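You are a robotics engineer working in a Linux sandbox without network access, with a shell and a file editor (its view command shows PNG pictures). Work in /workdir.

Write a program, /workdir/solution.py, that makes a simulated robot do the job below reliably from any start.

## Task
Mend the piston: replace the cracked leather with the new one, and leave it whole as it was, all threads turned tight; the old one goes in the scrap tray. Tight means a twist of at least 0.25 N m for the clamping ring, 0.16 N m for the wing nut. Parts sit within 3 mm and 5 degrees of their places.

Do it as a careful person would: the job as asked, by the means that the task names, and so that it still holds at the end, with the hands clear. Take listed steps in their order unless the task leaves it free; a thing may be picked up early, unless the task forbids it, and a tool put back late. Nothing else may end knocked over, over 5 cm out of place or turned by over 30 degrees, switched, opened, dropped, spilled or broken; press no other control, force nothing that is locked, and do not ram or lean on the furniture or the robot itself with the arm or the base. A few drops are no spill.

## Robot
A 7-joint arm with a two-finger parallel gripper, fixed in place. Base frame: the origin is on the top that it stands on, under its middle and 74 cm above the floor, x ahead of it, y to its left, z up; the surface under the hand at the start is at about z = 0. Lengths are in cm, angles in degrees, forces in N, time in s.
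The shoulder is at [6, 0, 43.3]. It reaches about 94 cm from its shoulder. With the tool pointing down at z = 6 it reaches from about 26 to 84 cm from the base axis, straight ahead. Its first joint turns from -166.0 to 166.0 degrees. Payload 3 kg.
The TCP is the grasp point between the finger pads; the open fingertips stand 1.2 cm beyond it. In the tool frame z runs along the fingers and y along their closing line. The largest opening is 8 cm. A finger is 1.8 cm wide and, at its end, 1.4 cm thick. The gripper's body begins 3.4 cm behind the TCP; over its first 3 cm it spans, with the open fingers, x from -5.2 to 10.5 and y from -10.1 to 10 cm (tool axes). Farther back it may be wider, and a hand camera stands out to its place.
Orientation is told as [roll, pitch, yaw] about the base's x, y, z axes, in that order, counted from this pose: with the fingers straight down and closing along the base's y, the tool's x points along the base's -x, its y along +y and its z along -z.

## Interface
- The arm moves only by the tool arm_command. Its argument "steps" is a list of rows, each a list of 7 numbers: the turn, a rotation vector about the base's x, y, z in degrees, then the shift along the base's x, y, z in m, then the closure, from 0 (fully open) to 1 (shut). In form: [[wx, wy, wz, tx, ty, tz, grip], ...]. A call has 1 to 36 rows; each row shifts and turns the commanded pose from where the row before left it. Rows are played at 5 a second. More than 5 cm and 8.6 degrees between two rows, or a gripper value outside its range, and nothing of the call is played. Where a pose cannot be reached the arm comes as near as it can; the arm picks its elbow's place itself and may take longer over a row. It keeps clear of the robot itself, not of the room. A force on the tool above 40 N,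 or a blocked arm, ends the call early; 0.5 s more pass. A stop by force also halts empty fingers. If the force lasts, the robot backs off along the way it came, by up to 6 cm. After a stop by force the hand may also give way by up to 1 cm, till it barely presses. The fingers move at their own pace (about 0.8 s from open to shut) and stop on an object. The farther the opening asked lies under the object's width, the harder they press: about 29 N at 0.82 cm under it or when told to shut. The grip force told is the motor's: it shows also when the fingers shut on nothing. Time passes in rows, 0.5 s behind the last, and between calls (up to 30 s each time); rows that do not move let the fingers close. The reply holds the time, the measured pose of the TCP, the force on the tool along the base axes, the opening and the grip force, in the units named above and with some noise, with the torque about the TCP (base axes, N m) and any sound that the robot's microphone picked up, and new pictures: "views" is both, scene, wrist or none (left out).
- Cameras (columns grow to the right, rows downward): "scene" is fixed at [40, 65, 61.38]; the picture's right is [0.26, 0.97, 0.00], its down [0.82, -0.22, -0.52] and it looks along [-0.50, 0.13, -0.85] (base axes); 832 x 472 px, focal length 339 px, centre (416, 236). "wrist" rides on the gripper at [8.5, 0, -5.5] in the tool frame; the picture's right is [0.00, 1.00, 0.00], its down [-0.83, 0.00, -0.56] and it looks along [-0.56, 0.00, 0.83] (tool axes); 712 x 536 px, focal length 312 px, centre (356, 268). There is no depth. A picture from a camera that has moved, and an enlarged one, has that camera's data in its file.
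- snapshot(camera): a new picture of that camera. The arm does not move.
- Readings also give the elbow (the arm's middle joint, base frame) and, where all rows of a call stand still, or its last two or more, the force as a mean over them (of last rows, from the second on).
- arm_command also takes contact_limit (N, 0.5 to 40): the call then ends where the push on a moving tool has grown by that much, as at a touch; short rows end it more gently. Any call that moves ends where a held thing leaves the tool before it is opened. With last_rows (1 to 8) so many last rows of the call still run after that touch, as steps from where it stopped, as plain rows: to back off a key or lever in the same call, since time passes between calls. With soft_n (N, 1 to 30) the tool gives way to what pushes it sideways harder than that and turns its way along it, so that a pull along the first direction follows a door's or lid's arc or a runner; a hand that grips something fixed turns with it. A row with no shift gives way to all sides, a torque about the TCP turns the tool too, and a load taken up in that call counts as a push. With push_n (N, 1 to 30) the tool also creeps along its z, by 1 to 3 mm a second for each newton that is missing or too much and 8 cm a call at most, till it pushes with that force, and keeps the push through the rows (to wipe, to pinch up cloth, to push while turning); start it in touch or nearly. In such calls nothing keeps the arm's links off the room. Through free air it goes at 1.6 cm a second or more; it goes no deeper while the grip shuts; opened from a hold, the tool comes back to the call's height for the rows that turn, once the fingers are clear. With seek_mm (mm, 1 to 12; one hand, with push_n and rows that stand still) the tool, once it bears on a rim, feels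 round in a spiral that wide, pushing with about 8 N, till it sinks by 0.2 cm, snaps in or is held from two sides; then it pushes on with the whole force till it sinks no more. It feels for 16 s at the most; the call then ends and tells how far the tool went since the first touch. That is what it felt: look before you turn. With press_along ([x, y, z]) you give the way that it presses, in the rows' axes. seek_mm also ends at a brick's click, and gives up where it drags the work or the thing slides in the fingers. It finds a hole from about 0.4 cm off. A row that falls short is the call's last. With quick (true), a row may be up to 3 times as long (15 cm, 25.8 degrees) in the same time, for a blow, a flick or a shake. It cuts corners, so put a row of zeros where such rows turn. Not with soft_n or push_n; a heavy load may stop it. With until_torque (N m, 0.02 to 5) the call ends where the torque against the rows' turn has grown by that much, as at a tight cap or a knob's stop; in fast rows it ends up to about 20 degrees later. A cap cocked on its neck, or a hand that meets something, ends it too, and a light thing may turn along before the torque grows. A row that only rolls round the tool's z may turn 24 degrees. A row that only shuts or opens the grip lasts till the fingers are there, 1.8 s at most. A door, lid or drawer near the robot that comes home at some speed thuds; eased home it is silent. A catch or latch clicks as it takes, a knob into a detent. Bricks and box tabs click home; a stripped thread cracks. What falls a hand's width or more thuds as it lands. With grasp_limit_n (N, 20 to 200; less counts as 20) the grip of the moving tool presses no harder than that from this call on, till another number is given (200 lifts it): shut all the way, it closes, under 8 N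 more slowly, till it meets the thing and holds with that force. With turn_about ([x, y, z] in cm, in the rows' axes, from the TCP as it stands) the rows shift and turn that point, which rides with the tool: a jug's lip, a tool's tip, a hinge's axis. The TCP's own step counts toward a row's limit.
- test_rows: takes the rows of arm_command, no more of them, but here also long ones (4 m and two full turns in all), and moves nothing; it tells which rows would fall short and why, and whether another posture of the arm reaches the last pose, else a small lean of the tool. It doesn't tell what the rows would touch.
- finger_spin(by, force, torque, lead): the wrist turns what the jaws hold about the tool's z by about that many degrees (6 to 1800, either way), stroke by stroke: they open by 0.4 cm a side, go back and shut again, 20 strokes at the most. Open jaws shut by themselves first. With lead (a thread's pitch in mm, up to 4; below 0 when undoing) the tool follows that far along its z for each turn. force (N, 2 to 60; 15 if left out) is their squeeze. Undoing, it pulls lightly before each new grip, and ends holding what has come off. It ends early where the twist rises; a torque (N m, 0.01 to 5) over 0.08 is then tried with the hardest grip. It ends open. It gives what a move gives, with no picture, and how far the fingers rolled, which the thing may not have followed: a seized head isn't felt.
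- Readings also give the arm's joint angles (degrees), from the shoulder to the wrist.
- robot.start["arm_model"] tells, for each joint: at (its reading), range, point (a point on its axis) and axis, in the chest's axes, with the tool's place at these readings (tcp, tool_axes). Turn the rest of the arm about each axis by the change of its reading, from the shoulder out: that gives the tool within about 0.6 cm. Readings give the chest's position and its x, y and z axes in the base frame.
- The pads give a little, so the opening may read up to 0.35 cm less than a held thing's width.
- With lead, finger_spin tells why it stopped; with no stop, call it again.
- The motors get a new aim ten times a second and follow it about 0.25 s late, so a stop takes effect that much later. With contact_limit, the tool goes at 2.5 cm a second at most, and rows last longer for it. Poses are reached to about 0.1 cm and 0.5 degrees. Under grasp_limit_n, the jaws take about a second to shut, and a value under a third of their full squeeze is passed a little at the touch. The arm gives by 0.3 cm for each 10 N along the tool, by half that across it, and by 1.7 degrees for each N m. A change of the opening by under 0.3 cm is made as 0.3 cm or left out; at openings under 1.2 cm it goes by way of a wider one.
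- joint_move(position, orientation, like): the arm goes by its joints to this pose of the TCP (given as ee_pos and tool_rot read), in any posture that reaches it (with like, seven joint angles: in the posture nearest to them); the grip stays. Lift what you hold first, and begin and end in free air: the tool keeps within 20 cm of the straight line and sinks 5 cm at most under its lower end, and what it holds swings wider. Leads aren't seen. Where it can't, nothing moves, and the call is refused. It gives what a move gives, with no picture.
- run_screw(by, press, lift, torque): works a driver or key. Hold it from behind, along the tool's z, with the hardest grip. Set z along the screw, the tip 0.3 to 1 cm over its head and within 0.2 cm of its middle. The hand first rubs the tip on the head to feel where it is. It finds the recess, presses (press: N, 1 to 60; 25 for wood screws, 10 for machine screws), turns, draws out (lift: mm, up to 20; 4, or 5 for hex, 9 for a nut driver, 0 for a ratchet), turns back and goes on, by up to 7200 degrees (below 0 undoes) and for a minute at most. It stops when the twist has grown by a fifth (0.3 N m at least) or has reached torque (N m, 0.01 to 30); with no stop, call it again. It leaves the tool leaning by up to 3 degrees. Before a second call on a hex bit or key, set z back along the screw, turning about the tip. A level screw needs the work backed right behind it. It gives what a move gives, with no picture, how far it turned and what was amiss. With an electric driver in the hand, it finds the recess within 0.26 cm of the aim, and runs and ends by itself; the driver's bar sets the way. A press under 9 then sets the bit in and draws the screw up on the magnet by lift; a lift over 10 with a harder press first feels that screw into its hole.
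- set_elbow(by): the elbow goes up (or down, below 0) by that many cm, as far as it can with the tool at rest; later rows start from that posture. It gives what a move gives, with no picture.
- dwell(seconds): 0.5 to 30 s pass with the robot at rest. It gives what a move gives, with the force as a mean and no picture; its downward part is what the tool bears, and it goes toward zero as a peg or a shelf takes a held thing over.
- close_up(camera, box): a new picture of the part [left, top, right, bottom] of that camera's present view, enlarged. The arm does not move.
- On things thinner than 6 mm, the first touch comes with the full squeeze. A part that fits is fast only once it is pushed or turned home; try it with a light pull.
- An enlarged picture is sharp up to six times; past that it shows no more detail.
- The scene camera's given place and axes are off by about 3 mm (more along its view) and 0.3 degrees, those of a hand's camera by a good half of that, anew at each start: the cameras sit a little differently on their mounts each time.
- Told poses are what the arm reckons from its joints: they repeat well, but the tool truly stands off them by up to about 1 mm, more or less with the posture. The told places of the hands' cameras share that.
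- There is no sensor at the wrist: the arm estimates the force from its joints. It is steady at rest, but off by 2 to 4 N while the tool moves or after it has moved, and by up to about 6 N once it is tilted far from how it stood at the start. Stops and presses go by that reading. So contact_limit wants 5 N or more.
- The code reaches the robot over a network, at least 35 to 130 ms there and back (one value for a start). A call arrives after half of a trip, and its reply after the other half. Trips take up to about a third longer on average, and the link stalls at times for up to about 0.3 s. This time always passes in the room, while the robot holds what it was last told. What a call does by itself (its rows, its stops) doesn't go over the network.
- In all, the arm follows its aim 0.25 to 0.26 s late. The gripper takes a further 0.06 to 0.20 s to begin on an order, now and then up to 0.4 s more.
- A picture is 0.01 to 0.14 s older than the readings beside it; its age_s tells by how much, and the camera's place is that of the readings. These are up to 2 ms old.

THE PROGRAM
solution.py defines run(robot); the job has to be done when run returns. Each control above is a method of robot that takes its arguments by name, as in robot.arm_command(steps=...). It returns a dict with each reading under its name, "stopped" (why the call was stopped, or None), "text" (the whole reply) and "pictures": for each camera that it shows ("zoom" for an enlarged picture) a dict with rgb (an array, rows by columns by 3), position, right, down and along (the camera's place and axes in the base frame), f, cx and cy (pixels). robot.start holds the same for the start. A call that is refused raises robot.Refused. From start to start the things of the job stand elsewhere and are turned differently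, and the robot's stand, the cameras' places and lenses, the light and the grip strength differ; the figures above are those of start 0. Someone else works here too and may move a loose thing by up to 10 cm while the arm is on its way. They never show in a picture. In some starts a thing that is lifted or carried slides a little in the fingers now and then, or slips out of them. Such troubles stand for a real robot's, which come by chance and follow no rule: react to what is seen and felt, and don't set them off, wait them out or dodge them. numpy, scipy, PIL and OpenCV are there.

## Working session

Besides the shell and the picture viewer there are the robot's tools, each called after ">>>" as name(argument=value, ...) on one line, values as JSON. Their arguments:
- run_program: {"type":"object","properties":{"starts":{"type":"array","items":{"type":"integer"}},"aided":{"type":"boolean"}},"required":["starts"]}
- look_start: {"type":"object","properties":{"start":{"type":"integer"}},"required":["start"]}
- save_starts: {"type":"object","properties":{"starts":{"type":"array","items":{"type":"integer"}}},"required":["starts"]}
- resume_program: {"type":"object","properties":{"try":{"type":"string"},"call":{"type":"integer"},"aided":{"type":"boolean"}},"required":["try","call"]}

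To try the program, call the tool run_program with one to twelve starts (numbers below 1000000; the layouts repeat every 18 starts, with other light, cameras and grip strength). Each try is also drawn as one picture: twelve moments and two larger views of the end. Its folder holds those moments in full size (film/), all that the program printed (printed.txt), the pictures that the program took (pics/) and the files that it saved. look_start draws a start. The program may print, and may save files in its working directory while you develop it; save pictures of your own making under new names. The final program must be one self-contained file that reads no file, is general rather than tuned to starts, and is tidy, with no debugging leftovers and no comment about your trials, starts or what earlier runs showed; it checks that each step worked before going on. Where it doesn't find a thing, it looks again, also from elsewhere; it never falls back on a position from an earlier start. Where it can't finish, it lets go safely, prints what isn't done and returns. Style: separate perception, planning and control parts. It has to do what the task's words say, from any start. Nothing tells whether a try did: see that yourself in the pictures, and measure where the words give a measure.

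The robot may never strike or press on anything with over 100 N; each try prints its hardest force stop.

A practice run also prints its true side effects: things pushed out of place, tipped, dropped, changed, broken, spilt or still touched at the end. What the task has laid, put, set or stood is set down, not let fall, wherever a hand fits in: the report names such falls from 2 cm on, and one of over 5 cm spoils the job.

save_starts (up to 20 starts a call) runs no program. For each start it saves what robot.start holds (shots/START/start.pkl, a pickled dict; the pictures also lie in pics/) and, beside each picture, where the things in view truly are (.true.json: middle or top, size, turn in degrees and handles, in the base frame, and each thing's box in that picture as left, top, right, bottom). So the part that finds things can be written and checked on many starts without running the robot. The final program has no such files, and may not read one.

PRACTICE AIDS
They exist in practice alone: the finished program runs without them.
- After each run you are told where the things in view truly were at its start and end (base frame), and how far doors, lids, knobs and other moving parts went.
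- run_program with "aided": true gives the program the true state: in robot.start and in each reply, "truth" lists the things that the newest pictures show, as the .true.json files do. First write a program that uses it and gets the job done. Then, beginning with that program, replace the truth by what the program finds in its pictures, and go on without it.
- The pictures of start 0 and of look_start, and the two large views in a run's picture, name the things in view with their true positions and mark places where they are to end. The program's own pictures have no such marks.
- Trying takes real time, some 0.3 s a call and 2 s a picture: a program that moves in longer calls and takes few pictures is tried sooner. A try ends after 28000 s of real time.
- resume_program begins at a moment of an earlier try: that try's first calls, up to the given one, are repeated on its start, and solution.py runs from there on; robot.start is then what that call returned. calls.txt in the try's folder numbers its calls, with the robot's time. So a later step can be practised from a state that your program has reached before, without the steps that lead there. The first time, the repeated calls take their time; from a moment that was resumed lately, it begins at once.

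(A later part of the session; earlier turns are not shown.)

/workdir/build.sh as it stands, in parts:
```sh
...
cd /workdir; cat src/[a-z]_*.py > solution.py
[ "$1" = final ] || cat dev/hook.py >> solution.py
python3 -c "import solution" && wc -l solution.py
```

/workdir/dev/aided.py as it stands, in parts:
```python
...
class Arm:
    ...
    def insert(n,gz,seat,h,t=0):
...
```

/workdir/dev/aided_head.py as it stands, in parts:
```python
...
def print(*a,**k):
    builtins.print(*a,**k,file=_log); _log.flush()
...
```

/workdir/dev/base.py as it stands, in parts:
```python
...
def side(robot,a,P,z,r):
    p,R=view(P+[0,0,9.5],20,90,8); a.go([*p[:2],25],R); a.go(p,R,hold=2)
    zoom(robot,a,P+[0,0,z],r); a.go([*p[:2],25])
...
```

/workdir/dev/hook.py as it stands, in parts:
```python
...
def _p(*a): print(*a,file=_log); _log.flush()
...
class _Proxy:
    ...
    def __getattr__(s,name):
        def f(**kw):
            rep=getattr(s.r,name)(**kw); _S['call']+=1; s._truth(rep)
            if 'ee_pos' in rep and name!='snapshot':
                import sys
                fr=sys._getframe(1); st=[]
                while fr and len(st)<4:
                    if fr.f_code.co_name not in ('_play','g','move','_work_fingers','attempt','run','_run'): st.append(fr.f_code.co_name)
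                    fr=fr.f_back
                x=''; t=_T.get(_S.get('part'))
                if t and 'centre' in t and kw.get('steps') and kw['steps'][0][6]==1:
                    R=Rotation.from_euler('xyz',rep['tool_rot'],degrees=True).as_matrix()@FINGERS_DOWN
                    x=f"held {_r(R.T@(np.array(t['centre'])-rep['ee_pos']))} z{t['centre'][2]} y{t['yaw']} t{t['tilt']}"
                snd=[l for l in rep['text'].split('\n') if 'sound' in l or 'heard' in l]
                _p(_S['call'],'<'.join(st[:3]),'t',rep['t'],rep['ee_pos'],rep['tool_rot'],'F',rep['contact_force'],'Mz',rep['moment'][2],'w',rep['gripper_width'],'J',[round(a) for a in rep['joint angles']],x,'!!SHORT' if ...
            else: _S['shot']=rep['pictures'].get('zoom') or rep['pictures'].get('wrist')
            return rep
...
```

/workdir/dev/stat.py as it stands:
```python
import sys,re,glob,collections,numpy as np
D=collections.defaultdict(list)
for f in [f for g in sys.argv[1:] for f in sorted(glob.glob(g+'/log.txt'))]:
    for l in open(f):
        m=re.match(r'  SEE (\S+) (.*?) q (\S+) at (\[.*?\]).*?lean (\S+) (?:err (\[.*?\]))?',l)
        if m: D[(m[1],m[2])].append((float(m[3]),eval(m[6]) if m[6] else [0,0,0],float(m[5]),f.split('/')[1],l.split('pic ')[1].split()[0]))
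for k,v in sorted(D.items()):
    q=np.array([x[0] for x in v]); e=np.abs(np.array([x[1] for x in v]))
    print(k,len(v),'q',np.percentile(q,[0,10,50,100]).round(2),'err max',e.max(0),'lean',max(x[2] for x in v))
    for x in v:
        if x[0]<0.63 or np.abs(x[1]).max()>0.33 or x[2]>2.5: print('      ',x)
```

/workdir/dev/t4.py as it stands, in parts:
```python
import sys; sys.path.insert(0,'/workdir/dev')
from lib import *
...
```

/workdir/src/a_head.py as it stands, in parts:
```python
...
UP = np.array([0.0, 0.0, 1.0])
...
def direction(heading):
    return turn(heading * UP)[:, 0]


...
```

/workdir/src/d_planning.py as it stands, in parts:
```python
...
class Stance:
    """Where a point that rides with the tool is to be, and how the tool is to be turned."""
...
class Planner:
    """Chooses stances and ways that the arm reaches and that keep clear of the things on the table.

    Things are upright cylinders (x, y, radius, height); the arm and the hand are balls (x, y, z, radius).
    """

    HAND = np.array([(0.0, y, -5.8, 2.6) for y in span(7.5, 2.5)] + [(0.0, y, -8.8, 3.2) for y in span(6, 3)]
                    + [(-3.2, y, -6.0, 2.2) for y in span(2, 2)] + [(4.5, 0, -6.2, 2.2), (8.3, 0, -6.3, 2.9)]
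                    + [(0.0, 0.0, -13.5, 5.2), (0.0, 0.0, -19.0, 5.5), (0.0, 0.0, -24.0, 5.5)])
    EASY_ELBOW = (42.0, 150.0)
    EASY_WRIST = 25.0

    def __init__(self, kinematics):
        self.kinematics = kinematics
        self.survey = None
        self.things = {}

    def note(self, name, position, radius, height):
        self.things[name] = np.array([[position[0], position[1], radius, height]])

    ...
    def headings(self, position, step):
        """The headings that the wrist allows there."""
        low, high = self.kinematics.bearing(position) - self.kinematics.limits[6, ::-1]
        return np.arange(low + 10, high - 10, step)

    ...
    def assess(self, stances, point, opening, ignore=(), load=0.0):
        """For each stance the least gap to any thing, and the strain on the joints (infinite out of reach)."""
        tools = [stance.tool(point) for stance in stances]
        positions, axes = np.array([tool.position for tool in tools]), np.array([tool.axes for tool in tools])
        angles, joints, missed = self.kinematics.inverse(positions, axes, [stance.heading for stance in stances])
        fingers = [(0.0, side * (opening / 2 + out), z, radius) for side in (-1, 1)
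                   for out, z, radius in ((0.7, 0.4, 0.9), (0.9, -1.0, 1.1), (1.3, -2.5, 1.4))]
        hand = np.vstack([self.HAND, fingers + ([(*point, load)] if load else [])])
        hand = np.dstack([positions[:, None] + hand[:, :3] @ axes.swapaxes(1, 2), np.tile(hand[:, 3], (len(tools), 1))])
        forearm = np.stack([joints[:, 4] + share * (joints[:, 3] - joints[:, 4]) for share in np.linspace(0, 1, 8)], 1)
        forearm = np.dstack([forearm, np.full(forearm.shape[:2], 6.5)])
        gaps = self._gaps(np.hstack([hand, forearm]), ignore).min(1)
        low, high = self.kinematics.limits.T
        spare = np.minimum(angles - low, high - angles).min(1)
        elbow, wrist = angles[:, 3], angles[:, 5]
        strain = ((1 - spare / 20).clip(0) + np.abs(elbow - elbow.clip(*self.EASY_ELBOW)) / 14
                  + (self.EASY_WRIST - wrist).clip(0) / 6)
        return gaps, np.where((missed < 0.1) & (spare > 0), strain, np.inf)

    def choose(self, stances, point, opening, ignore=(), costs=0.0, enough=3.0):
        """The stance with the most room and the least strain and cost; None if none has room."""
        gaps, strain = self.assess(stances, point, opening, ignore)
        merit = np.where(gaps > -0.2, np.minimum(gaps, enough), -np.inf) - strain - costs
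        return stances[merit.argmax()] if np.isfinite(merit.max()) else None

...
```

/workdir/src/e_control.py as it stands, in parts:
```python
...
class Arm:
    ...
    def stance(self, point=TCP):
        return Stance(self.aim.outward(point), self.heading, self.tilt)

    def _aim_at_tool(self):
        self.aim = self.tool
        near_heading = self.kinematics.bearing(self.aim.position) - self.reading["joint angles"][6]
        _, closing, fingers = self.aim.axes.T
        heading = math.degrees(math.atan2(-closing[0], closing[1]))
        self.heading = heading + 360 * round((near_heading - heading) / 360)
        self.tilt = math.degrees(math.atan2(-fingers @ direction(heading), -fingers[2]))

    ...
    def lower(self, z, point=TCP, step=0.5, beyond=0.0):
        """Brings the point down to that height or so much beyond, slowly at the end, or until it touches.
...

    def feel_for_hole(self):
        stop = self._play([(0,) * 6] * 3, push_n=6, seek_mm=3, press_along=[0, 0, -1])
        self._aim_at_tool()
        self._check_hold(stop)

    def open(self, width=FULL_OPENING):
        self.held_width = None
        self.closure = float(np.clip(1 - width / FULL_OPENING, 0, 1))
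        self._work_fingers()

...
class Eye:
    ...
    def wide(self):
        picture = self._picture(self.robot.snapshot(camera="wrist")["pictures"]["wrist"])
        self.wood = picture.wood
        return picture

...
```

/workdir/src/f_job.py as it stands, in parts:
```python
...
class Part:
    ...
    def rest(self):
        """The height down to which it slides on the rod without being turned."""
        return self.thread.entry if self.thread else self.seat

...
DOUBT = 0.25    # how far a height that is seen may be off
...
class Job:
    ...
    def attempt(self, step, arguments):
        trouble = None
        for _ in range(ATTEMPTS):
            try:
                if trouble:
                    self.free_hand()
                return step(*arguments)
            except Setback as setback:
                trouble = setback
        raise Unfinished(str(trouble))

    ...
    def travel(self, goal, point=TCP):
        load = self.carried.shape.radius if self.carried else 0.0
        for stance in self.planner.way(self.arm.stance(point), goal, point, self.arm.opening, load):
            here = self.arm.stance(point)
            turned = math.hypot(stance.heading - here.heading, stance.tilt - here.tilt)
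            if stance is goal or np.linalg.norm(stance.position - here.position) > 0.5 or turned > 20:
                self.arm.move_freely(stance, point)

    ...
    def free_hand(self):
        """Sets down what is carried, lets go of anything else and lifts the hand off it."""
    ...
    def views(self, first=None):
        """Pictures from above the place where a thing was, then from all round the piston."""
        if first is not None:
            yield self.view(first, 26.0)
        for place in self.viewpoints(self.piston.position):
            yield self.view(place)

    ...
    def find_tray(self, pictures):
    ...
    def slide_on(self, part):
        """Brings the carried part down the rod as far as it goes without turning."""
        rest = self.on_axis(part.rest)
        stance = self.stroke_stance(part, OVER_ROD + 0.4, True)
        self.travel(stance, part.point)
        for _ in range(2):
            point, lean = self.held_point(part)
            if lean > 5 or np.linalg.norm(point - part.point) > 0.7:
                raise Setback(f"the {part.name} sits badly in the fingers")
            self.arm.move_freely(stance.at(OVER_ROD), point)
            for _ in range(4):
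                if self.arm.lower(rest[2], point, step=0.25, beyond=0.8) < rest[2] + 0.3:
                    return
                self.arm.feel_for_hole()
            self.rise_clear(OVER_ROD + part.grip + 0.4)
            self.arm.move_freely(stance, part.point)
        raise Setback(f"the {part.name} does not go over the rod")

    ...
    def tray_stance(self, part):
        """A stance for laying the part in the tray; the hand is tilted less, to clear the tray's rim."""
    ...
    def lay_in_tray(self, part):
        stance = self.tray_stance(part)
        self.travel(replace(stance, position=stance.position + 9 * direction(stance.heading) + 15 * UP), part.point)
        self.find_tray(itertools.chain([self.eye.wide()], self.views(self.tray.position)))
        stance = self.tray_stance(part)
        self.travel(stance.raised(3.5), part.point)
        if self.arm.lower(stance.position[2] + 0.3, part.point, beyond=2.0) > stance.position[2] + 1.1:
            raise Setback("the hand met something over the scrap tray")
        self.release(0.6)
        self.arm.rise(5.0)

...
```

```bash
cd /workdir; cat > dev/ctx.sh <<'EOF'
#!/bin/bash
# ctx.sh run pattern before after
grep -E -m${5:-1} -B$3 -A$4 "$2" runs/$1/log.txt | sed -E 's/the force on the tool/F/; s/ t [0-9.]+ / /; s/, /,/g; s/move_freely/mf/; s/; the comm.*//; s/changed by as.*/chg/' | cut -c1-215
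EOF
chmod +x dev/ctx.sh; dev/ctx.sh 025_start10 SHORT 7 2; echo; dev/ctx.sh 025_start17 SHORT 5 2;  echo; dev/ctx.sh 025_start2 SHORT 4 1 3; echo; dev/ctx.sh 025_start2 "met something" 6 3
```

```text
251 lower<take_hold<lift_off [42.39,23.09,8.24] [0.0,39.9,13.7] F [0.2,1.1,3.4] Mz 0.15 w 7.54 J [19,41,10,117,3,61,12]   
252 lower<take_hold<lift_off [42.41,23.1,7.8] [0.0,39.9,13.7] F [0.4,0.1,2.1] Mz 0.11 w 7.54 J [19,42,10,117,3,61,12]   
253 mf<take_hold<lift_off [42.41,23.1,7.81] [0.0,39.9,13.7] F [0.3,0.0,2.1] Mz 0.11 w 7.54 J [19,42,10,117,3,61,12]   
254 grip<close_on<take_hold [42.4,23.11,7.81] [-0.2,39.8,13.6] F [1.3,-0.4,4.8] Mz 0.13 w 5.7 J [19,42,10,117,3,61,12] held [-0.26,-0.01,0.96] z6.9 y0.0 t0  
255 rise<rise_clear<lift_off [42.38,23.11,16.4] [-0.1,39.8,13.6] F [-0.9,0.6,-1.8] Mz 0.01 w 5.7 J [18,30,11,121,5,69,12] held [-0.34,-0.02,1.02] z15.4 y0.0 t0  
256 mf<travel<lay_in_tray [42.31,23.03,19.85] [-0.1,39.8,13.6] F [1.0,0.1,0.0] Mz -0.16 w 5.7 J [17,25,11,122,5,72,12] held [-0.3,0.07,0.99] z18.9 y0.0 t0  
  !!MOVED cracked leather [41.9 23.  18.9] -> [69.9 35.3 18.7] tilt 9
257 mf<travel<lay_in_tray [69.96,35.51,19.78] [0.0,30.4,80.7] F [-0.1,0.3,-0.1] Mz 0.06 w 5.7 J [34,77,6,27,-27,98,-43] held [-0.36,0.03,1.04] z18.7 y67.0 t9 !!SHORT 
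  !!SETBACK the arm was held up: the pose is out of reach [69.9,35.3,18.7] yaw 67.0 tilt 9
  !!MOVED cracked leather [69.9 35.3 18.7] -> [53.9  0.6 18.9] tilt 0

247 mf<take_hold<lift_off [47.17,18.03,7.72] [0.0,39.9,29.2] F [-1.3,1.3,0.4] Mz 0.19 w 7.49 J [24,44,1,112,-4,65,-2]   
248 grip<close_on<take_hold [47.17,18.04,7.7] [0.0,39.9,29.2] F [-1.3,1.3,0.5] Mz 0.19 w 5.65 J [24,44,1,112,-4,65,-2] held [-0.38,0.05,0.72] z6.9 y0.0 t0  
249 rise<rise_clear<lift_off [47.19,18.06,16.38] [0.0,39.9,29.2] F [-1.7,0.5,-0.9] Mz 0.04 w 5.65 J [24,32,1,115,-4,73,-2] held [-0.41,0.04,0.8] z15.5 y0.0 t0  
250 mf<travel<lay_in_tray [47.18,18.05,19.72] [0.0,39.9,29.2] F [0.1,0.3,0.4] Mz -0.02 w 5.65 J [23,28,2,116,-4,76,-2] held [-0.39,0.04,0.75] z18.9 y0.0 t0  
  !!MOVED cracked leather [47.  18.  18.9] -> [69.5 31.7 18.9] tilt 9
251 mf<travel<lay_in_tray [69.55,31.66,19.82] [-0.2,31.3,63.9] F [-0.8,-1.8,1.7] Mz 0.02 w 5.65 J [31,75,2,30,-18,102,-32] held [-0.49,0.07,0.78] z18.9 y35.0 t9 !!SHORT 
  !!SETBACK the arm was held up: the pose is out of reach [69.5,31.7,18.9] yaw 35.0 tilt 9
  !!MOVED cracked leather [69.5 31.7 18.9] -> [57.5 -7.5 19. ] tilt 0

246 grip<close_on<take_hold [42.43,23.19,7.81] [-0.2,40.3,18.3] F [-1.9,0.0,2.6] Mz 0.02 w 5.68 J [20,42,9,116,1,62,10] held [-0.23,-0.04,1.0] z6.9 y0.0 t0  
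247 rise<rise_clear<lift_off [42.37,23.16,16.45] [0.4,40.3,18.7] F [-1.8,1.3,-1.0] Mz -0.04 w 5.68 J [19,30,11,120,2,70,10] held [-0.24,-0.01,1.05] z15.5 y0.0 t1  
248 mf<travel<lay_in_tray [42.42,23.17,19.77] [0.4,40.3,18.7] F [-1.7,-0.2,1.0] Mz -0.18 w 5.68 J [18,26,11,120,3,74,10] held [-0.28,-0.03,1.03] z18.8 y0.0 t0  
  !!MOVED cracked leather [42.  23.  18.8] -> [72.8 15.  18.7] tilt 9
249 mf<travel<lay_in_tray [73.07,15.08,19.75] [0.1,31.4,20.1] F [-1.1,0.6,1.8] Mz -0.09 w 5.68 J [13,75,3,29,-6,107,-6] held [-0.31,0.02,1.04] z18.7 y1.0 t9 !!SHORT 
  !!SETBACK the arm was held up: the pose is out of reach [72.8,15.0,18.7] yaw 1.0 tilt 9
--
275 lower<pick_up<scrap [54.48,0.59,1.86] [-0.1,40.1,-18.2] F [-2.8,1.2,1.3] Mz -0.12 w 7.48 J [-8,55,5,100,6,64,11]   
276 grip<close_on<pick_up [54.48,0.59,1.85] [0.0,40.1,-18.1] F [-2.9,1.3,1.6] Mz -0.11 w 5.65 J [-8,55,5,100,6,64,11] held [-0.31,-0.01,0.98] z0.9 y-90.0 t0  
277 rise<pick_up<scrap [54.46,0.6,5.37] [0.0,40.0,-18.2] F [-3.2,1.9,0.3] Mz 0.04 w 5.65 J [-8,50,6,103,6,66,11] held [-0.34,-0.02,0.98] z4.4 y-90.0 t0  
278 mf<travel<lay_in_tray [54.42,0.59,17.81] [-0.1,40.1,-18.1] F [-2.0,0.3,0.7] Mz -0.13 w 5.65 J [-9,34,6,109,7,76,12] held [-0.32,-0.02,1.05] z16.8 y-90.0 t0  
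279 mf<travel<lay_in_tray [75.03,7.35,17.93] [-0.2,31.3,-16.0] F [-2.9,-0.8,2.2] Mz -0.09 w 5.65 J [1,78,7,26,4,105,20] held [-0.39,-0.01,1.09] z16.8 y-88.0 t9 !!SHORT 
  !!SETBACK the arm was held up: the pose is out of reach [74.8,7.4,16.8] yaw -88.0 tilt 9
--
305 lower<pick_up<scrap [54.48,0.5,1.78] [0.0,40.0,-18.4] F [-1.0,-1.1,2.2] Mz -0.21 w 7.45 J [-18,57,15,100,-4,64,17]   
306 grip<close_on<pick_up [54.48,0.5,1.79] [-0.1,40.0,-18.4] F [-1.0,-1.2,2.2] Mz -0.21 w 5.68 J [-18,57,15,100,-4,64,17] held [-0.27,-0.02,0.93] z0.9 y-91.0 t0  
307 rise<pick_up<scrap [54.43,0.54,5.28] [-0.1,40.0,-18.4] F [-3.0,-1.7,1.4] Mz -0.28 w 5.68 J [-18,52,16,103,-4,66,17] held [-0.24,-0.08,0.95] z4.4 y-91.0 t0  
308 mf<travel<lay_in_tray [54.42,0.6,17.76] [-0.1,40.0,-18.3] F [-1.9,0.7,1.5] Mz -0.1 w 5.68 J [-21,36,20,109,-1,76,18] held [-0.29,-0.04,1.01] z16.8 y-91.0 t0  
309 mf<travel<lay_in_tray [75.07,7.25,17.8] [0.2,31.2,-15.9] F [-2.5,-0.7,1.6] Mz -0.14 w 5.68 J [-1,81,16,22,-4,106,22] held [-0.26,0.07,1.01] z16.8 y-88.0 t9 !!SHORT 
  !!SETBACK the arm was held up: the pose is out of reach [74.8,7.4,16.8] yaw -88.0 tilt 9

  SEE locate valve rubber q 0.89 at [56.92,20.21,0.0] yaw 0 lean 0.0 err [0.22,0.01,-0.05] true tilt 0 yaw -65.0 pic 476 0.0s
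  !!MOVED valve rubber [56.7 20.2  0.3] -> [52.  21.6  0.3] tilt 0
477 mf<pick_up<fit [56.9,20.18,4.23] [-0.1,-0.1,-64.8] F [-0.4,0.2,0.8] Mz -0.05 w 7.37 J [12,45,7,120,-19,16,100]   
478 lower<pick_up<fit [56.91,20.18,1.78] [-0.1,-0.1,-64.8] F [-1.4,3.0,1.7] Mz 0.08 w 7.37 J [13,49,6,118,-19,14,100]   
479 lower<pick_up<fit [56.98,20.2,1.73] [-0.2,-0.1,-64.8] F [-1.8,2.5,1.9] Mz 0.11 w 7.37 J [13,49,6,117,-18,14,100]   in row 7: F chg
480 lower<pick_up<fit [56.99,20.21,1.74] [-0.2,-0.1,-64.8] F [-2.1,2.3,1.4] Mz 0.08 w 7.37 J [13,49,6,117,-18,15,100]   in row 6: F chg
  !!SETBACK the hand met something on its way to the valve rubber [52.0,21.6,0.3] yaw -67.0 tilt 0
481 open<free_hand<_attempt [56.98,20.19,1.75] [0.1,-0.1,-65.1] F [-2.0,2.3,1.0] Mz 0.05 w 7.97 J [13,49,6,118,-18,14,100]   
482 rise<rise_clear<free_hand [56.93,20.21,6.97] [0.1,-0.1,-65.1] F [-2.5,1.6,0.3] Mz 0.01 w 7.97 J [12,41,8,122,-17,18,99]   
STEP fit valve rubber
```

```bash
cd /workdir; cat > dev/joints.py <<'EOF'
import sys,re,glob,numpy as np
for f in [f for g in sys.argv[1:] for f in sorted(glob.glob(g+'/log.txt'))]:
    R=[]
    for l in open(f):
        m=re.match(r'(\d+) (\S+) t \S+ (\[.*?\]) (\[.*?\]).* J (\[.*?\])',l)
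        if m: R.append([int(m[1])]+eval(m[3])+eval(m[4])+eval(m[5]))
    R=np.array(R); J=R[:,7:]
    i=np.abs(J[:,4]).argmax()
    print(f.split('/')[1],'q3',J[:,2].min(),J[:,2].max(),'q4',J[:,3].min(),J[:,3].max(),'q5',J[:,4].min(),J[:,4].max(),'q6',J[:,5].min(),'q7',J[:,6].min(),J[:,6].max(),'| worst q5',R[i].round().astype(int).tolist())
EOF
python3 dev/joints.py 'runs/025*'; dev/ctx.sh 025_start11 "has not taken" 12 3; echo;  dev/ctx.sh 025_start14 slipped 3 3 3; echo;  dev/ctx.sh 025_start4 slipped 2 2 3; dev/ctx.sh 025_start16 slipped 2 2 3; dev/ctx.sh 025_start23 slipped 2 2 3
```

```text
025_start1 q3 -28.0 38.0 q4 64.0 160.0 q5 -132.0 54.0 q6 2.0 q7 -156.0 58.0 | worst q5 [226, 43, -3, 3, 0, 40, 133, 10, 39, -6, 143, -132, 38, 5]
025_start10 q3 -8.0 65.0 q4 25.0 160.0 q5 -48.0 67.0 q6 -6.0 q7 -136.0 48.0 | worst q5 [240, 35, 9, 3, 0, 40, -61, 0, 38, 6, 145, 67, 36, -2]
025_start11 q3 -18.0 53.0 q4 53.0 161.0 q5 -88.0 63.0 q6 -3.0 q7 -146.0 62.0 | worst q5 [322, 38, 3, 2, 0, 40, 99, 9, 40, 7, 143, -88, 44, 4]
025_start14 q3 -41.0 71.0 q4 46.0 168.0 q5 -60.0 71.0 q6 -17.0 q7 -165.0 63.0 | worst q5 [263, 75, 7, 2, 0, 40, -103, 6, 66, -8, 79, 71, 49, 50]
025_start15 q3 -13.0 43.0 q4 40.0 154.0 q5 -114.0 30.0 q6 4.0 q7 -138.0 50.0 | worst q5 [244, 45, 13, 3, 0, 40, 142, 17, 40, 8, 137, -114, 44, -7]
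025_start16 q3 -3.0 49.0 q4 42.0 156.0 q5 -60.0 31.0 q6 -7.0 q7 -137.0 52.0 | worst q5 [249, 80, 13, 18, 0, 30, 149, 1, 50, 13, 88, -60, 32, -92]
025_start17 q3 -33.0 86.0 q4 21.0 165.0 q5 -43.0 31.0 q6 -13.0 q7 -153.0 60.0 | worst q5 [353, 47, 18, 17, 0, 0, 130, -32, 23, 48, 144, -43, 26, -75]
025_start2 q3 -5.0 105.0 q4 22.0 160.0 q5 -69.0 68.0 q6 -6.0 q7 -130.0 100.0 | worst q5 [610, 42, 23, 13, 0, 0, -180, -31, 38, 52, 142, -69, 31, -100]
025_start21 q3 -17.0 54.0 q4 36.0 169.0 q5 -51.0 32.0 q6 -17.0 q7 -182.0 47.0 | worst q5 [246, 77, 20, 18, 0, 24, -152, -17, 55, 35, 94, -51, 21, -163]
025_start23 q3 -18.0 43.0 q4 43.0 153.0 q5 -56.0 34.0 q6 -4.0 q7 -143.0 47.0 | worst q5 [267, 77, 26, 18, 0, 30, 146, 14, 52, 11, 82, -56, 41, -84]
025_start4 q3 -6.0 98.0 q4 62.0 155.0 q5 -66.0 18.0 q6 -6.0 q7 -150.0 32.0 | worst q5 [258, 78, 9, 2, 0, 30, 138, 4, 67, 5, 78, -66, 29, -75]
025_start7 q3 -43.0 32.0 q4 48.0 153.0 q5 -35.0 38.0 q6 -4.0 q7 -159.0 85.0 | worst q5 [249, 81, 12, 20, 0, 30, -94, 3, 53, 0, 74, 38, 55, 74]
296 grip<close_on<pick_up [37.92,2.91,2.36] [0.1,40.0,98.6] F [0.6,0.6,-0.1] Mz 0.13 w 4.91 J [14,39,3,143,-86,41,4] held [-0.61,0.02,0.74] z1.4 y105.0 t0  
297 rise<pick_up<fit [37.92,2.92,5.82] [0.0,40.0,98.5] F [-0.7,1.5,-2.5] Mz -0.22 w 4.91 J [13,32,3,148,-82,42,0] held [-0.58,0.02,0.72] z4.9 y105.0 t0  
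298 mf<travel<slide_on [37.9,2.95,20.33] [0.0,39.9,98.5] F [-0.1,2.4,-3.8] Mz -0.27 w 4.91 J [12,0,8,161,-60,47,-26] held [-0.56,0.01,0.75] z19.4 y105.0 t0  
299 mf<travel<slide_on [47.01,18.09,20.29] [0.2,40.1,90.1] F [-0.4,0.3,-2.2] Mz -0.03 w 4.91 J [20,20,15,130,-42,64,-25] held [-0.5,0.01,0.74] z19.4 y96.0 t0  
300 mf<travel<slide_on [46.98,17.96,16.91] [0.1,40.0,89.6] F [-1.3,-0.4,-0.5] Mz 0.14 w 4.91 J [20,25,14,129,-44,62,-22] held [-0.54,-0.02,0.74] z16.0 y96.0 t0  
  SEE locate_held clamping ring q 0.85 at [46.9,17.86,14.45] yaw 90 lean 0.8 err [0.01,-0.06,-0.05] true tilt 0 yaw 96.0 pic 301 0.2s
302 mf<slide_on<fit [46.99,18.01,16.61] [0.1,40.0,89.5] F [-1.2,1.0,-1.5] Mz 0.13 w 4.91 J [20,26,14,128,-44,62,-22] held [-0.58,-0.01,0.7] z15.7 y96.0 t0  
303 lower<slide_on<fit [47.04,17.97,10.18] [0.1,40.0,90.1] F [-0.2,0.9,-1.3] Mz 0.16 w 4.84 J [22,35,11,125,-49,57,-17] held [-0.5,0.04,0.86] z9.2 y101.0 t1  
304 lower<slide_on<fit [47.06,17.98,9.8] [0.1,40.0,90.1] F [-0.5,1.5,-1.7] Mz 0.12 w 4.82 J [22,36,11,125,-49,57,-16] held [-0.58,0.06,0.82] z8.8 y103.0 t4  in row 7: F chg
305 lower<slide_on<fit [47.05,17.98,9.81] [0.1,40.0,90.1] F [-0.2,1.7,-2.4] Mz 0.03 w 4.82 J [22,36,11,125,-49,57,-17] held [-0.59,0.05,0.83] z8.8 y103.0 t4  in row 5: F chg
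306 screw<screw_down<fit [47.08,17.95,9.76] [0.0,40.0,-0.2] F [-3.1,0.0,1.4] Mz 0.0 w 4.82 J [7,40,12,115,5,63,15] held [-0.62,0.05,0.86] z8.7 y13.0 t3  
307 comes_up<screw_down<fit [47.13,17.9,10.03] [0.1,39.8,-0.1] F [0.2,-1.2,-1.6] Mz -0.17 w 4.82 J [7,40,12,115,5,63,15] held [-0.56,-0.0,0.87] z9.0 y13.0 t3  
  !!SETBACK the clamping ring has not taken its thread [47.0,17.9,9.0] yaw 13.0 tilt 3
308 rise<rise_clear<free_hand [47.04,17.89,16.54] [0.1,39.8,-0.1] F [-0.4,0.1,-1.5] Mz -0.1 w 4.82 J [6,31,13,118,6,69,15] held [-0.56,0.01,0.89] z15.5 y13.0 t3  
309 mf<travel<park [47.08,17.92,20.35] [0.1,39.8,0.0] F [0.9,-0.4,0.0] Mz 0.01 w 4.82 J [6,26,13,119,7,73,16] held [-0.61,-0.02,0.86] z19.3 y13.0 t3  
310 mf<travel<park [37.9,3.04,20.38] [-0.1,40.0,98.6] F [-0.4,2.0,-1.0] Mz -0.09 w 4.82 J [7,0,13,161,-60,47,-26] held [-0.59,0.02,0.92] z19.3 y112.0 t3  

396 rise<pick_up<fit [43.55,-4.01,4.73] [0.2,-0.1,13.1] F [-1.1,1.4,-1.4] Mz -0.24 w 5.24 J [-6,35,2,151,8,-6,-26] held [0.05,0.02,1.03] z3.7 y13.0 t0  
397 mf<travel<slide_on [43.57,-3.98,19.22] [0.2,0.0,13.1] F [0.9,1.5,-2.3] Mz -0.29 w 5.24 J [6,4,-11,160,3,17,-21] held [-0.02,-0.03,1.02] z18.2 y13.0 t0  
398 mf<travel<slide_on [56.29,12.07,19.28] [-0.2,0.2,1.1] F [-2.2,0.7,0.2] Mz -0.12 w 0.0 J [19,19,-5,134,3,27,10] held [17.27,-17.38,16.6] z2.8 y174.0 t108  in row 9: the held thing left the tool
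  !!SETBACK the part slipped from the fingers [39.3,-5.7,2.8] yaw 174.0 tilt 108
  !!MOVED valve rubber [39.3 -5.7  2.8] -> [37.7 -9.2  0.3] tilt 180
399 open<free_hand<_attempt [56.3,12.06,19.29] [-0.2,0.1,1.2] F [-2.3,0.7,0.2] Mz -0.13 w 7.96 J [19,19,-5,134,3,27,10]   
STEP fit valve rubber
--
436 lower<pick_up<fit [63.19,-3.48,1.45] [-0.1,-0.1,30.0] F [-1.7,1.7,-0.2] Mz -0.09 w 5.96 J [-9,51,4,112,-11,16,-26]   
437 grip<close_on<pick_up [63.2,-3.48,1.46] [-0.2,-0.1,30.0] F [-1.8,1.6,0.1] Mz -0.05 w 3.96 J [-8,51,4,112,-11,16,-26] held [0.15,-0.05,0.66] z0.8 y30.0 t0  
438 rise<pick_up<fit [63.19,-3.5,5.0] [-0.1,-0.2,30.0] F [0.3,-0.1,-1.9] Mz -0.23 w 0.0 J [-9,46,5,116,-10,19,-26] held [-0.04,0.09,4.2] z0.8 y28.0 t0  in row 9: the held thing left the tool
  !!SETBACK the part slipped from the fingers [63.2,-3.4,0.8] yaw 28.0 tilt 0
439 open<free_hand<_attempt [63.17,-3.5,4.96] [-0.1,-0.2,30.0] F [-1.0,-0.2,-1.7] Mz -0.22 w 0.99 J [-9,46,5,116,-10,19,-26]   
440 rise<rise_clear<free_hand [63.19,-3.49,7.03] [-0.1,-0.2,30.0] F [-2.4,0.6,-1.9] Mz -0.11 w 0.99 J [-10,43,5,117,-10,20,-26]   
STEP fit valve weight
--
459 grip<close_on<pick_up [63.29,-3.24,1.42] [0.2,0.2,30.2] F [0.8,0.3,2.7] Mz -0.07 w 3.96 J [-16,52,10,111,-25,19,-16] held [0.16,-0.1,0.62] z0.8 y30.0 t0  
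460 rise<pick_up<fit [63.25,-3.28,4.89] [0.1,0.2,30.2] F [-1.7,2.1,-1.8] Mz -0.27 w 3.96 J [-17,47,12,114,-24,21,-16] held [0.19,-0.03,0.69] z4.2 y30.0 t0  
461 mf<travel<slide_on [63.25,-3.28,13.28] [-0.1,0.0,30.1] F [-0.3,2.6,-1.3] Mz -0.13 w 0.0 J [-21,35,16,120,-21,27,-19] held [0.7,-0.29,12.48] z0.8 y70.0 t0  in row 4: the held thing left the tool
  !!SETBACK the part slipped from the fingers [62.8,-3.9,0.8] yaw 70.0 tilt 0
462 open<free_hand<_attempt [63.26,-3.28,13.27] [-0.1,0.0,30.1] F [-0.2,1.8,-0.9] Mz -0.23 w 0.99 J [-21,35,16,120,-21,27,-19]   
STEP fit valve weight
463 mf<travel<height_on_rod [63.17,-3.26,17.48] [-0.1,0.0,30.1] F [0.7,1.9,-0.5] Mz -0.27 w 0.99 J [-23,30,19,122,-18,31,-21]   

414 lower<slide_on<fit [51.82,7.87,11.32] [-0.1,0.1,-0.3] F [2.4,-1.2,0.2] Mz 0.2 w 5.2 J [5,27,4,141,-8,12,16] held [-0.18,0.03,1.32] z10.0 y0.0 t4  
415 lower<slide_on<fit [51.85,7.89,10.98] [-0.1,0.1,-0.3] F [2.6,-2.0,0.9] Mz 0.14 w 3.38 J [5,27,3,141,-8,12,16] held [-0.15,0.11,1.58] z9.4 y-4.0 t0  in row 6: the held thing left the tool
  !!SETBACK the part slipped from the fingers [52.0,8.0,9.4] yaw -4.0 tilt 0
416 open<free_hand<_attempt [51.85,7.88,10.99] [0.0,0.1,-0.2] F [2.8,-1.6,-0.2] Mz 0.11 w 7.96 J [5,27,4,141,-8,12,16]   
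417 rise<rise_clear<free_hand [51.79,7.84,16.98] [0.0,0.0,-0.2] F [1.9,-1.0,1.9] Mz 0.04 w 7.96 J [3,17,6,144,-5,20,14]   
--
432 grip<close_on<pick_up [45.95,-8.56,1.48] [0.0,-0.4,28.9] F [2.6,-0.3,3.2] Mz 0.14 w 3.96 J [-13,42,-1,143,-6,-6,-36] held [-0.07,0.03,0.68] z0.8 y29.0 t0  
433 rise<pick_up<fit [45.92,-8.57,5.01] [0.0,-0.5,28.8] F [2.4,-3.8,-0.1] Mz -0.04 w 2.95 J [-14,35,0,147,-7,-2,-36] held [-0.12,0.11,4.21] z0.8 y32.0 t0  in row 8: the held thing left the tool
  !!SETBACK the part slipped from the fingers [46.0,-8.4,0.8] yaw 32.0 tilt 0
434 open<free_hand<_attempt [45.92,-8.57,4.99] [0.0,-0.5,28.8] F [2.3,-3.8,0.0] Mz -0.05 w 3.94 J [-14,35,0,147,-7,-2,-36]   
435 rise<rise_clear<free_hand [45.9,-8.58,6.99] [0.0,-0.5,28.8] F [2.5,-0.1,-0.5] Mz -0.1 w 3.94 J [-14,31,1,148,-7,0,-36]   
410 mf<slide_on<fit [52.07,17.95,15.33] [0.3,0.1,-0.9] F [-0.5,-1.9,0.0] Mz 0.09 w 5.21 J [15,23,6,137,-6,20,26] held [-0.03,-0.05,0.93] z14.4 y-1.0 t1  
411 lower<slide_on<fit [51.99,18.01,11.86] [-0.1,-0.1,-0.5] F [-0.8,-1.2,-0.4] Mz -0.04 w 2.97 J [16,28,4,136,-7,16,27] held [-0.01,-0.01,2.46] z9.4 y2.0 t0  in row 16: the held thing left the tool
  !!SETBACK the part slipped from the fingers [52.0,18.0,9.4] yaw 2.0 tilt 0
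412 open<free_hand<_attempt [52.0,17.98,11.84] [0.0,-0.1,-0.6] F [-0.8,-1.4,-0.3] Mz 0.0 w 7.98 J [16,28,4,136,-7,16,27]   
413 rise<rise_clear<free_hand [51.94,18.01,17.04] [0.0,-0.1,-0.6] F [0.2,-1.8,-2.5] Mz -0.13 w 7.98 J [15,20,6,138,-5,22,26]   
118 rise<rise_clear<lift_off [52.12,22.9,16.0] [0.1,0.0,-0.1] F [0.8,1.0,-2.1] Mz 0.12 w 3.97 J [20,24,6,134,-6,23,30] held [0.12,-0.0,0.7] z15.3 y0.0 t0  
119 mf<travel<park [52.08,22.87,19.44] [0.1,-0.1,-0.1] F [1.7,0.1,-0.6] Mz 0.02 w 0.0 J [19,19,6,134,-4,27,30] held [0.1,0.01,9.04] z10.4 y3.0 t0  in row 3: the held thing left the tool
  !!SETBACK the part slipped from the fingers [52.0,22.9,10.4] yaw 3.0 tilt 0
120 open<free_hand<_attempt [52.09,22.87,19.42] [0.1,0.0,-0.1] F [1.7,0.1,-0.6] Mz 0.03 w 7.97 J [19,19,6,134,-4,27,30]   
STEP take_off valve weight
```

```bash
cd /workdir; python3 - <<'EOF'
import glob,re,collections,numpy as np
D=collections.defaultdict(list)
for f in sorted(glob.glob('runs/025*/log.txt')):
    L=open(f).read().split('\n'); part=None; n=0; feel=0
    for i,l in enumerate(L):
        if l.startswith('STEP'): part=l[5:]; n=0; feel=0
        if ' lower<slide_on' in l: n+=1
        if ' feel_for' in l: feel+=1
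        if ' lower<slide_on' in l and 'slide_on' not in L[i+1] and 'SETBACK' not in L[i+1]:
            m=re.search(r' z([\d.]+) y\S+ t(\d+)',l); z=re.search(r'\[\S+ \S+ (\S+)\]',l)[1]
            D[part].append(f"{z}/{m[1]}/{m[2]}/n{n}"+('F' if feel else ''))
for k,v in D.items(): print(k,*v)
EOF
python3 dev/stat.py 'runs/025*' | cut -c1-170; grep -h -o "40 N.*" runs/025*/log.txt | wc -l; grep -h "heard" runs/025*/log.txt | sed 's/.*heard/heard/' | sort | uniq -c
```

```text
fit new leather 7.83/6.9/0/n2 7.76/6.9/0/n2 7.78/6.9/0/n2 7.66/6.9/0/n2 7.83/6.9/0/n2 7.79/6.9/0/n2 7.79/6.9/0/n2 7.75/6.9/0/n2 7.82/6.9/0/n2 7.77/6.9/1/n2
fit clamping ring 9.6/8.6/0/n2 9.81/8.8/4/n3 9.52/8.6/0/n2 9.6/8.6/0/n2 9.53/8.6/0/n2 9.51/8.6/0/n3 9.57/8.6/0/n2 9.51/8.6/0/n3 9.51/8.6/0/n2 9.56/8.6/0/n2 9.53/8.6/0/n2
fit valve rubber 10.45/9.5/0/n2 10.43/9.5/0/n2 10.52/9.5/179/n2 10.46/9.5/0/n2 10.56/9.5/0/n2 10.51/9.5/0/n2 10.44/9.5/1/n2 10.42/9.5/0/n2
fit valve weight 11.12/10.5/0/n2 11.11/10.4/0/n2 11.12/10.4/0/n2 11.05/10.5/0/n2 11.06/10.5/0/n2 11.13/10.4/0/n2 11.16/10.4/0/n2 11.52/10.5/1/n11F 11.07/10.4/0/n2 11.06/10.5/0/n2
fit wing nut 14.17/13.9/0/n2 14.08/13.9/0/n2 14.2/13.9/0/n3 14.11/13.9/0/n2 14.09/13.9/0/n3 14.23/13.9/0/n2 14.2/13.9/0/n2 14.17/13.9/0/n2 14.19/13.9/0/n3 14.17/13.9/0/n2
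('locate', 'clamping ring') 11 q [0.85 0.85 0.87 0.88] err max [0.14 0.07 0.  ] lean 0.0
('locate', 'cracked leather') 38 q [0.06 0.08 0.77 0.81] err max [17.17 38.2   0.35] lean 0.0
       (0.1, [10.54, 28.22, 0.35], 0.0, '025_start10', '276')
       (0.31, [0.43, 1.86, -0.05], 0.0, '025_start10', '280')
       (0.09, [10.43, 28.22, 0.35], 0.0, '025_start10', '314')
       (0.08, [10.74, 27.68, 0.35], 0.0, '025_start10', '344')
       (0.06, [10.72, 27.68, 0.35], 0.0, '025_start10', '374')
       (0.07, [14.4, 30.51, 0.35], 0.0, '025_start10', '404')
       (0.08, [9.31, 37.55, 0.35], 0.0, '025_start17', '270')
       (0.07, [15.18, 31.02, 0.35], 0.0, '025_start17', '300')
       (0.08, [11.07, 38.2, 0.35], 0.0, '025_start17', '330')
       (0.09, [10.34, 36.66, 0.35], 0.0, '025_start17', '360')
       (0.08, [7.01, 35.6, 0.35], 0.0, '025_start17', '390')
       (0.14, [14.45, 14.09, 0.35], 0.0, '025_start2', '268')
       (0.16, [17.17, 14.85, 0.35], 0.0, '025_start2', '298')
       (0.17, [16.82, 14.34, 0.35], 0.0, '025_start2', '328')
('locate', 'new leather') 22 q [0.7  0.72 0.77 0.8 ] err max [0.44 0.33 0.05] lean 0.0
       (0.72, [-0.44, -0.14, -0.05], 0.0, '025_start4', '4')
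('locate', 'piston') 36 q [0.71 0.73 0.75 0.78] err max [0 0 0] lean 0.0
('locate', 'valve rubber') 15 q [0.26 0.84 0.88 0.9 ] err max [2.52 0.34 0.05] lean 0.0
       (0.26, [2.52, -0.34, 0.05], 0.0, '025_start2', '485')
('locate', 'valve weight') 16 q [0.71 0.72 0.74 0.77] err max [0.2  0.2  0.05] lean 0.0
('locate', 'wing nut') 10 q [0.78 0.79 0.8  0.81] err max [0.14 0.08 0.  ] lean 0.0
('locate_held', 'clamping ring') 24 q [0.84 0.84 0.86 0.88] err max [0.18 0.17 0.19] lean 3.9
       (0.86, [0.02, 0.02, -0.15], 3.9, '025_start11', '312')
('locate_held', 'cracked leather') 15 q [0.76 0.76 0.77 0.77] err max [0.13 0.16 0.08] lean 3.2
       (0.77, [0.04, 0.07, 0.03], 3.2, '025_start10', '388')
('locate_held', 'new leather') 10 q [0.79 0.79 0.79 0.81] err max [0.12 0.09 0.11] lean 0.8
('locate_held', 'valve rubber') 22 q [0.86 0.86 0.87 0.88] err max [0.16 0.11 0.16] lean 3.3
       (0.87, [-0.02, -0.07, -0.1], 3.3, '025_start4', '412')
('locate_held', 'valve weight') 23 q [0.72 0.72 0.74 0.76] err max [0.14 0.14 0.31] lean 0.8
('locate_held', 'wing nut') 22 q [0.8  0.8  0.8  0.85] err max [0.16 0.16 0.15] lean 1.1
('locate_on_rod', 'clamping ring') 22 q [0.73 0.75 0.76 0.8 ] err max [0.13 0.13 0.13] lean 0.0
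('locate_on_rod', 'cracked leather') 38 q [0.02 0.04 0.1  0.73] err max [12.13 25.47  5.7 ] lean 0.0
       (0.11, [-11.93, 22.45, 5.63], 0.0, '025_start10', '268')
       (0.09, [-11.93, 22.45, 5.62], 0.0, '025_start10', '271')
       (0.1, [-12.03, 22.45, 5.61], 0.0, '025_start10', '306')
       (0.1, [-12.03, 22.45, 5.66], 0.0, '025_start10', '309')
       (0.1, [-12.03, 22.45, 5.66], 0.0, '025_start10', '336')
       (0.09, [-12.03, 22.45, 5.7], 0.0, '025_start10', '339')
       (0.11, [-12.03, 22.35, 5.64], 0.0, '025_start10', '366')
       (0.06, [-12.03, 22.35, 5.58], 0.0, '025_start10', '369')
       (0.1, [-12.13, 22.55, 5.62], 0.0, '025_start10', '396')
       (0.07, [-12.13, 22.55, 5.59], 0.0, '025_start10', '399')
       (0.08, [-10.66, 25.37, 5.65], 0.0, '025_start17', '262')
       (0.03, [-10.66, 25.37, 5.6], 0.0, '025_start17', '265')
       (0.04, [-10.66, 25.47, 5.57], 0.0, '025_start17', '292')
       (0.04, [-10.66, 25.47, 5.59], 0.0, '025_start17', '295')
       (0.05, [-10.56, 25.47, 5.64], 0.0, '025_start17', '322')
       (0.03, [-10.56, 25.47, 5.61], 0.0, '025_start17', '325')
       (0.04, [-10.56, 25.37, 5.58], 0.0, '025_start17', '352')
       (0.03, [-10.56, 25.37, 5.62], 0.0, '025_start17', '355')
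       (0.02, [-10.66, 25.37, 5.63], 0.0, '025_start17', '382')
       (0.05, [-10.66, 25.37, 5.63], 0.0, '025_start17', '385')
       (0.08, [-11.97, 22.46, 5.58], 0.0, '025_start2', '260')
       (0.06, [-11.97, 22.46, 5.59], 0.0, '025_start2', '263')
       (0.08, [-11.97, 22.46, 5.6], 0.0, '025_start2', '290')
       (0.1, [-11.97, 22.46, 5.61], 0.0, '025_start2', '293')
       (0.08, [-11.87, 22.46, 5.6], 0.0, '025_start2', '320')
       (0.1, [-11.87, 22.46, 5.6], 0.0, '025_start2', '323')
('locate_on_rod', 'new leather') 10 q [0.74 0.75 0.76 0.77] err max [0.18 0.1  0.14] lean 0.0
('locate_on_rod', 'valve rubber') 26 q [0.   0.73 0.75 0.78] err max [19.29 22.24  9.34] lean 0.0
       (0.0, [19.29, 22.24, 8.96], 0.0, '025_start14', '402')
       (0.0, [19.29, 22.24, 9.34], 0.0, '025_start14', '405')
('locate_on_rod', 'valve weight') 29 q [0.09 0.13 0.67 0.71] err max [ 6.21 16.94 10.36] lean 0.0
       (0.13, [-6.21, 16.44, 9.8], 0.0, '025_start14', '444')
       (0.1, [-6.21, 16.44, 10.27], 0.0, '025_start14', '447')
       (0.14, [-5.81, 16.94, 10.36], 0.0, '025_start14', '466')
       (0.09, [-5.81, 16.94, 10.29], 0.0, '025_start14', '469')
       (0.13, [5.92, 16.33, 10.21], 0.0, '025_start4', '439')
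       (0.15, [5.92, 16.33, 9.8], 0.0, '025_start4', '443')
('locate_on_rod', 'wing nut') 22 q [0.77 0.78 0.79 0.82] err max [0.13 0.13 0.2 ] lean 0.0
('locate_tray', 'scrap tray') 47 q [0.27 0.66 0.93 0.97] err max [0 0 0] lean 0.0
       (0.28, [0, 0, 0], 0.0, '025_start15', '4')
       (0.27, [0, 0, 0], 0.0, '025_start16', '3')
       (0.6, [0, 0, 0], 0.0, '025_start23', '4')
0
```

```bash
cd /workdir; f=$(grep -l "feel_for" runs/025*/log.txt); echo $f; r=$(echo $f | cut -d/ -f2); dev/ctx.sh $r feel_for 7 14 | sed -E 's/J \[[^]]*\]//'; grep -c "heard" runs/025*/log.txt | head -3
```

```text
runs/025_start23/log.txt
443 mf<travel<slide_on [52.13,22.95,19.35] [-0.1,0.0,-0.3] F [0.3,-0.6,-1.9] Mz 0.05 w 3.97  held [0.13,-0.05,0.65] z18.7 y0.0 t0  
444 mf<travel<slide_on [52.18,23.02,16.05] [0.0,-0.1,-0.3] F [-0.5,0.1,-0.8] Mz 0.07 w 3.97  held [0.18,-0.02,0.75] z15.3 y0.0 t0  
  SEE locate_held valve weight q 0.74 at [52.1,22.95,14.56] yaw -0 lean 0.5 err [0.11,-0.05,0.31] true tilt 0 yaw 0.0 pic 445 0.2s
446 mf<slide_on<fit [52.15,22.99,15.67] [0.0,-0.1,0.2] F [0.8,0.5,-1.1] Mz 0.09 w 3.94  held [0.15,0.01,1.07] z14.6 y0.0 t0  
447 lower<slide_on<fit [52.18,23.03,11.69] [0.0,-0.1,0.2] F [0.4,-0.9,-2.3] Mz 0.05 w 3.94  held [0.18,-0.03,1.09] z10.6 y0.0 t0  
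448 lower<slide_on<fit [52.2,23.02,11.53] [0.0,-0.1,0.2] F [-0.3,-1.7,-0.3] Mz 0.11 w 3.94  held [0.1,-0.02,1.03] z10.5 y0.0 t0  in row 5: F chg
449 lower<slide_on<fit [52.19,23.02,11.53] [0.0,-0.1,0.2] F [-0.8,-2.0,0.2] Mz 0.09 w 3.94  held [0.09,-0.02,1.03] z10.5 y0.0 t0  in row 5: F chg
450 feel_for_hole<slide_on<fit [52.1,23.05,11.54] [0.0,-0.2,-0.4] F [0.7,1.3,0.2] Mz 0.02 w 3.94  held [0.1,-0.05,1.14] z10.4 y0.0 t0  in row 3: it sank and bears again,or is held from two si
451 lower<slide_on<fit [52.09,23.05,11.54] [0.0,-0.2,-0.4] F [0.3,0.8,0.1] Mz 0.0 w 3.94  held [0.09,-0.05,1.14] z10.4 y0.0 t0  in row 5: F chg
452 lower<slide_on<fit [52.09,23.04,11.54] [0.0,-0.2,-0.4] F [0.6,0.8,0.0] Mz 0.0 w 3.94  held [0.09,-0.04,1.14] z10.4 y0.0 t0  in row 5: F chg
453 feel_for_hole<slide_on<fit [52.06,22.94,11.51] [0.0,-0.4,-0.4] F [1.5,1.4,-0.1] Mz 0.02 w 3.94  held [0.07,-0.04,1.11] z10.4 y0.0 t0  in row 3: it sank and bears again,or is held from two
454 lower<slide_on<fit [52.06,22.94,11.51] [0.0,-0.4,-0.4] F [1.0,1.1,0.1] Mz 0.01 w 3.94  held [0.07,-0.04,1.11] z10.4 y0.0 t0  in row 5: F chg
455 lower<slide_on<fit [52.06,22.94,11.51] [0.0,-0.4,-0.4] F [0.9,1.0,0.1] Mz 0.01 w 3.94  held [0.07,-0.04,1.11] z10.4 y0.0 t0  in row 5: F chg
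456 feel_for_hole<slide_on<fit [52.07,23.03,11.51] [0.0,-0.4,0.1] F [0.7,-0.5,-0.3] Mz 0.11 w 3.94  held [0.18,-0.03,1.11] z10.4 y0.0 t0  in row 3: it sank and bears again,or is held from two
457 lower<slide_on<fit [52.07,23.03,11.51] [0.0,-0.5,0.1] F [0.5,0.0,-0.6] Mz 0.11 w 3.94  held [0.08,-0.03,1.11] z10.4 y0.0 t0  in row 5: F chg
458 lower<slide_on<fit [52.07,23.02,11.51] [0.0,-0.4,0.1] F [0.5,0.1,-0.7] Mz 0.1 w 3.94  held [0.18,-0.02,1.11] z10.4 y0.0 t0  in row 5: F chg
459 feel_for_hole<slide_on<fit [52.08,22.93,11.5] [0.0,-0.5,0.1] F [0.6,0.1,-0.9] Mz 0.05 w 3.94  held [0.09,-0.03,1.0] z10.5 y0.0 t0  in row 3: it sank and bears again,or is held from two si
460 rise<rise_clear<slide_on [52.08,22.89,15.95] [0.0,-0.4,0.1] F [0.7,0.6,-2.0] Mz 0.02 w 3.94  held [0.19,0.01,1.05] z14.9 y0.0 t0  
461 mf<slide_on<fit [52.19,22.99,16.04] [-0.2,0.1,0.1] F [1.0,0.2,-1.1] Mz 0.18 w 3.94  held [0.09,0.01,1.04] z15.0 y0.0 t1  
  SEE locate_held valve weight q 0.74 at [52.11,22.98,14.23] yaw -0 lean 0.8 err [0.12,-0.02,-0.02] true tilt 1 yaw 0.0 pic 462 0.2s
463 mf<slide_on<fit [52.14,23.01,16.0] [-0.2,0.1,0.1] F [1.1,-0.1,-0.8] Mz 0.13 w 3.94  held [0.14,-0.01,1.1] z14.9 y0.0 t1  
464 lower<slide_on<fit [52.2,22.96,12.04] [0.4,-0.1,-0.3] F [-0.5,0.1,-0.9] Mz 0.07 w 3.94  held [0.1,-0.07,1.04] z11.0 y0.0 t1  
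runs/025_start1/log.txt:0
runs/025_start10/log.txt:0
runs/025_start11/log.txt:0
```

```bash
cd /workdir; cat > dev/ed.py <<'EOF'
def sub(f,a,b):
    f='/workdir/'+{'a':'src/a_head.py','b':'src/b_perception.py','c':'src/c_parts.py','d':'src/d_planning.py','e':'src/e_control.py','f':'src/f_job.py','h':'dev/hook.py'}[f]
    s=open(f).read(); assert s.count(a)==1,(f,a,s.count(a)); open(f,'w').write(s.replace(a,b))
def between(f,a,b,new):
    f='/workdir/'+{'a':'src/a_head.py','b':'src/b_perception.py','c':'src/c_parts.py','d':'src/d_planning.py','e':'src/e_control.py','f':'src/f_job.py','h':'dev/hook.py'}[f]
    s=open(f).read(); assert s.count(a)==1,(f,a); i=s.index(a); j=s.index(b,i+1) if b else len(s); open(f,'w').write(s[:i]+new+s[j:])
EOF
python3 - <<'EOF'
import sys; sys.path.insert(0,'dev')
from ed import *
sub('d','''    EASY_ELBOW = (42.0, 150.0)
    EASY_WRIST = 25.0
''','''    STRAIGHTEST_ELBOW = 30.0
    EASY_JOINTS = {3: (42.0, 155.0), 4: (-80.0, 80.0), 5: (-10.0, 150.0)}
''')
between('d',"        elbow, wrist = angles","    def choose",'''        strain = (1 - spare / 20).clip(0) + sum(np.abs(angles[:, joint] - angles[:, joint].clip(*easy)) / 15
                                                for joint, easy in self.EASY_JOINTS.items())
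        reached = (missed < 0.1) & (spare > 0) & (angles[:, 3] > self.STRAIGHTEST_ELBOW)
        return gaps, np.where(reached, strain, np.inf)

''')
sub('e','''    def feel_for_hole(self):''','''    def raise_elbow(self):
        """Brings the elbow back up if it has wandered to one side."""
        if abs(self.reading["joint angles"][2]) > 25:
            self.reading = self.robot.set_elbow(by=20)
            self._aim_at_tool()

    def feel_for_hole(self):''')
sub('f','''                    self.free_hand()
                return''','''                    self.free_hand()
                self.arm.raise_elbow()
                return''')
sub('f','''        stance = self.tray_stance(part)
        self.travel(replace(stance, position=stance.position + 9 * direction(stance.heading) + 15 * UP), part.point)
        self.find_tray(itertools.chain([self.eye.wide()], self.views(self.tray.position)))
''','''        headings = self.planner.headings(self.tray.position, 10)
        lookouts = [Stance(self.tray.position + 9 * direction(heading) + 16 * UP, heading, 30.0) for heading in headings]
        lookout = self.planner.choose(lookouts, part.point, part.width, (),
                                      0.01 * np.abs(headings - self.tray_stance(part).heading))
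        if lookout:
            self.travel(lookout, part.point)
        self.find_tray(itertools.chain([self.eye.wide()], self.views(self.tray.position)))
''')
sub('f',"if self.arm.lower(rest[2], point, step=0.25, beyond=0.8) < rest[2] + 0.3:","if self.arm.lower(rest[2], point, step=0.25, beyond=0.8) < rest[2] + DOUBT:")
sub('h',"if 'ee_pos' in rep and name!='snapshot':","if name=='set_elbow': _p('  ELBOW',rep['text'][-300:].replace('\\n',' | '))\n            if 'ee_pos' in rep and name!='snapshot':")
EOF
./build.sh
```

```text
1456 solution.py
```

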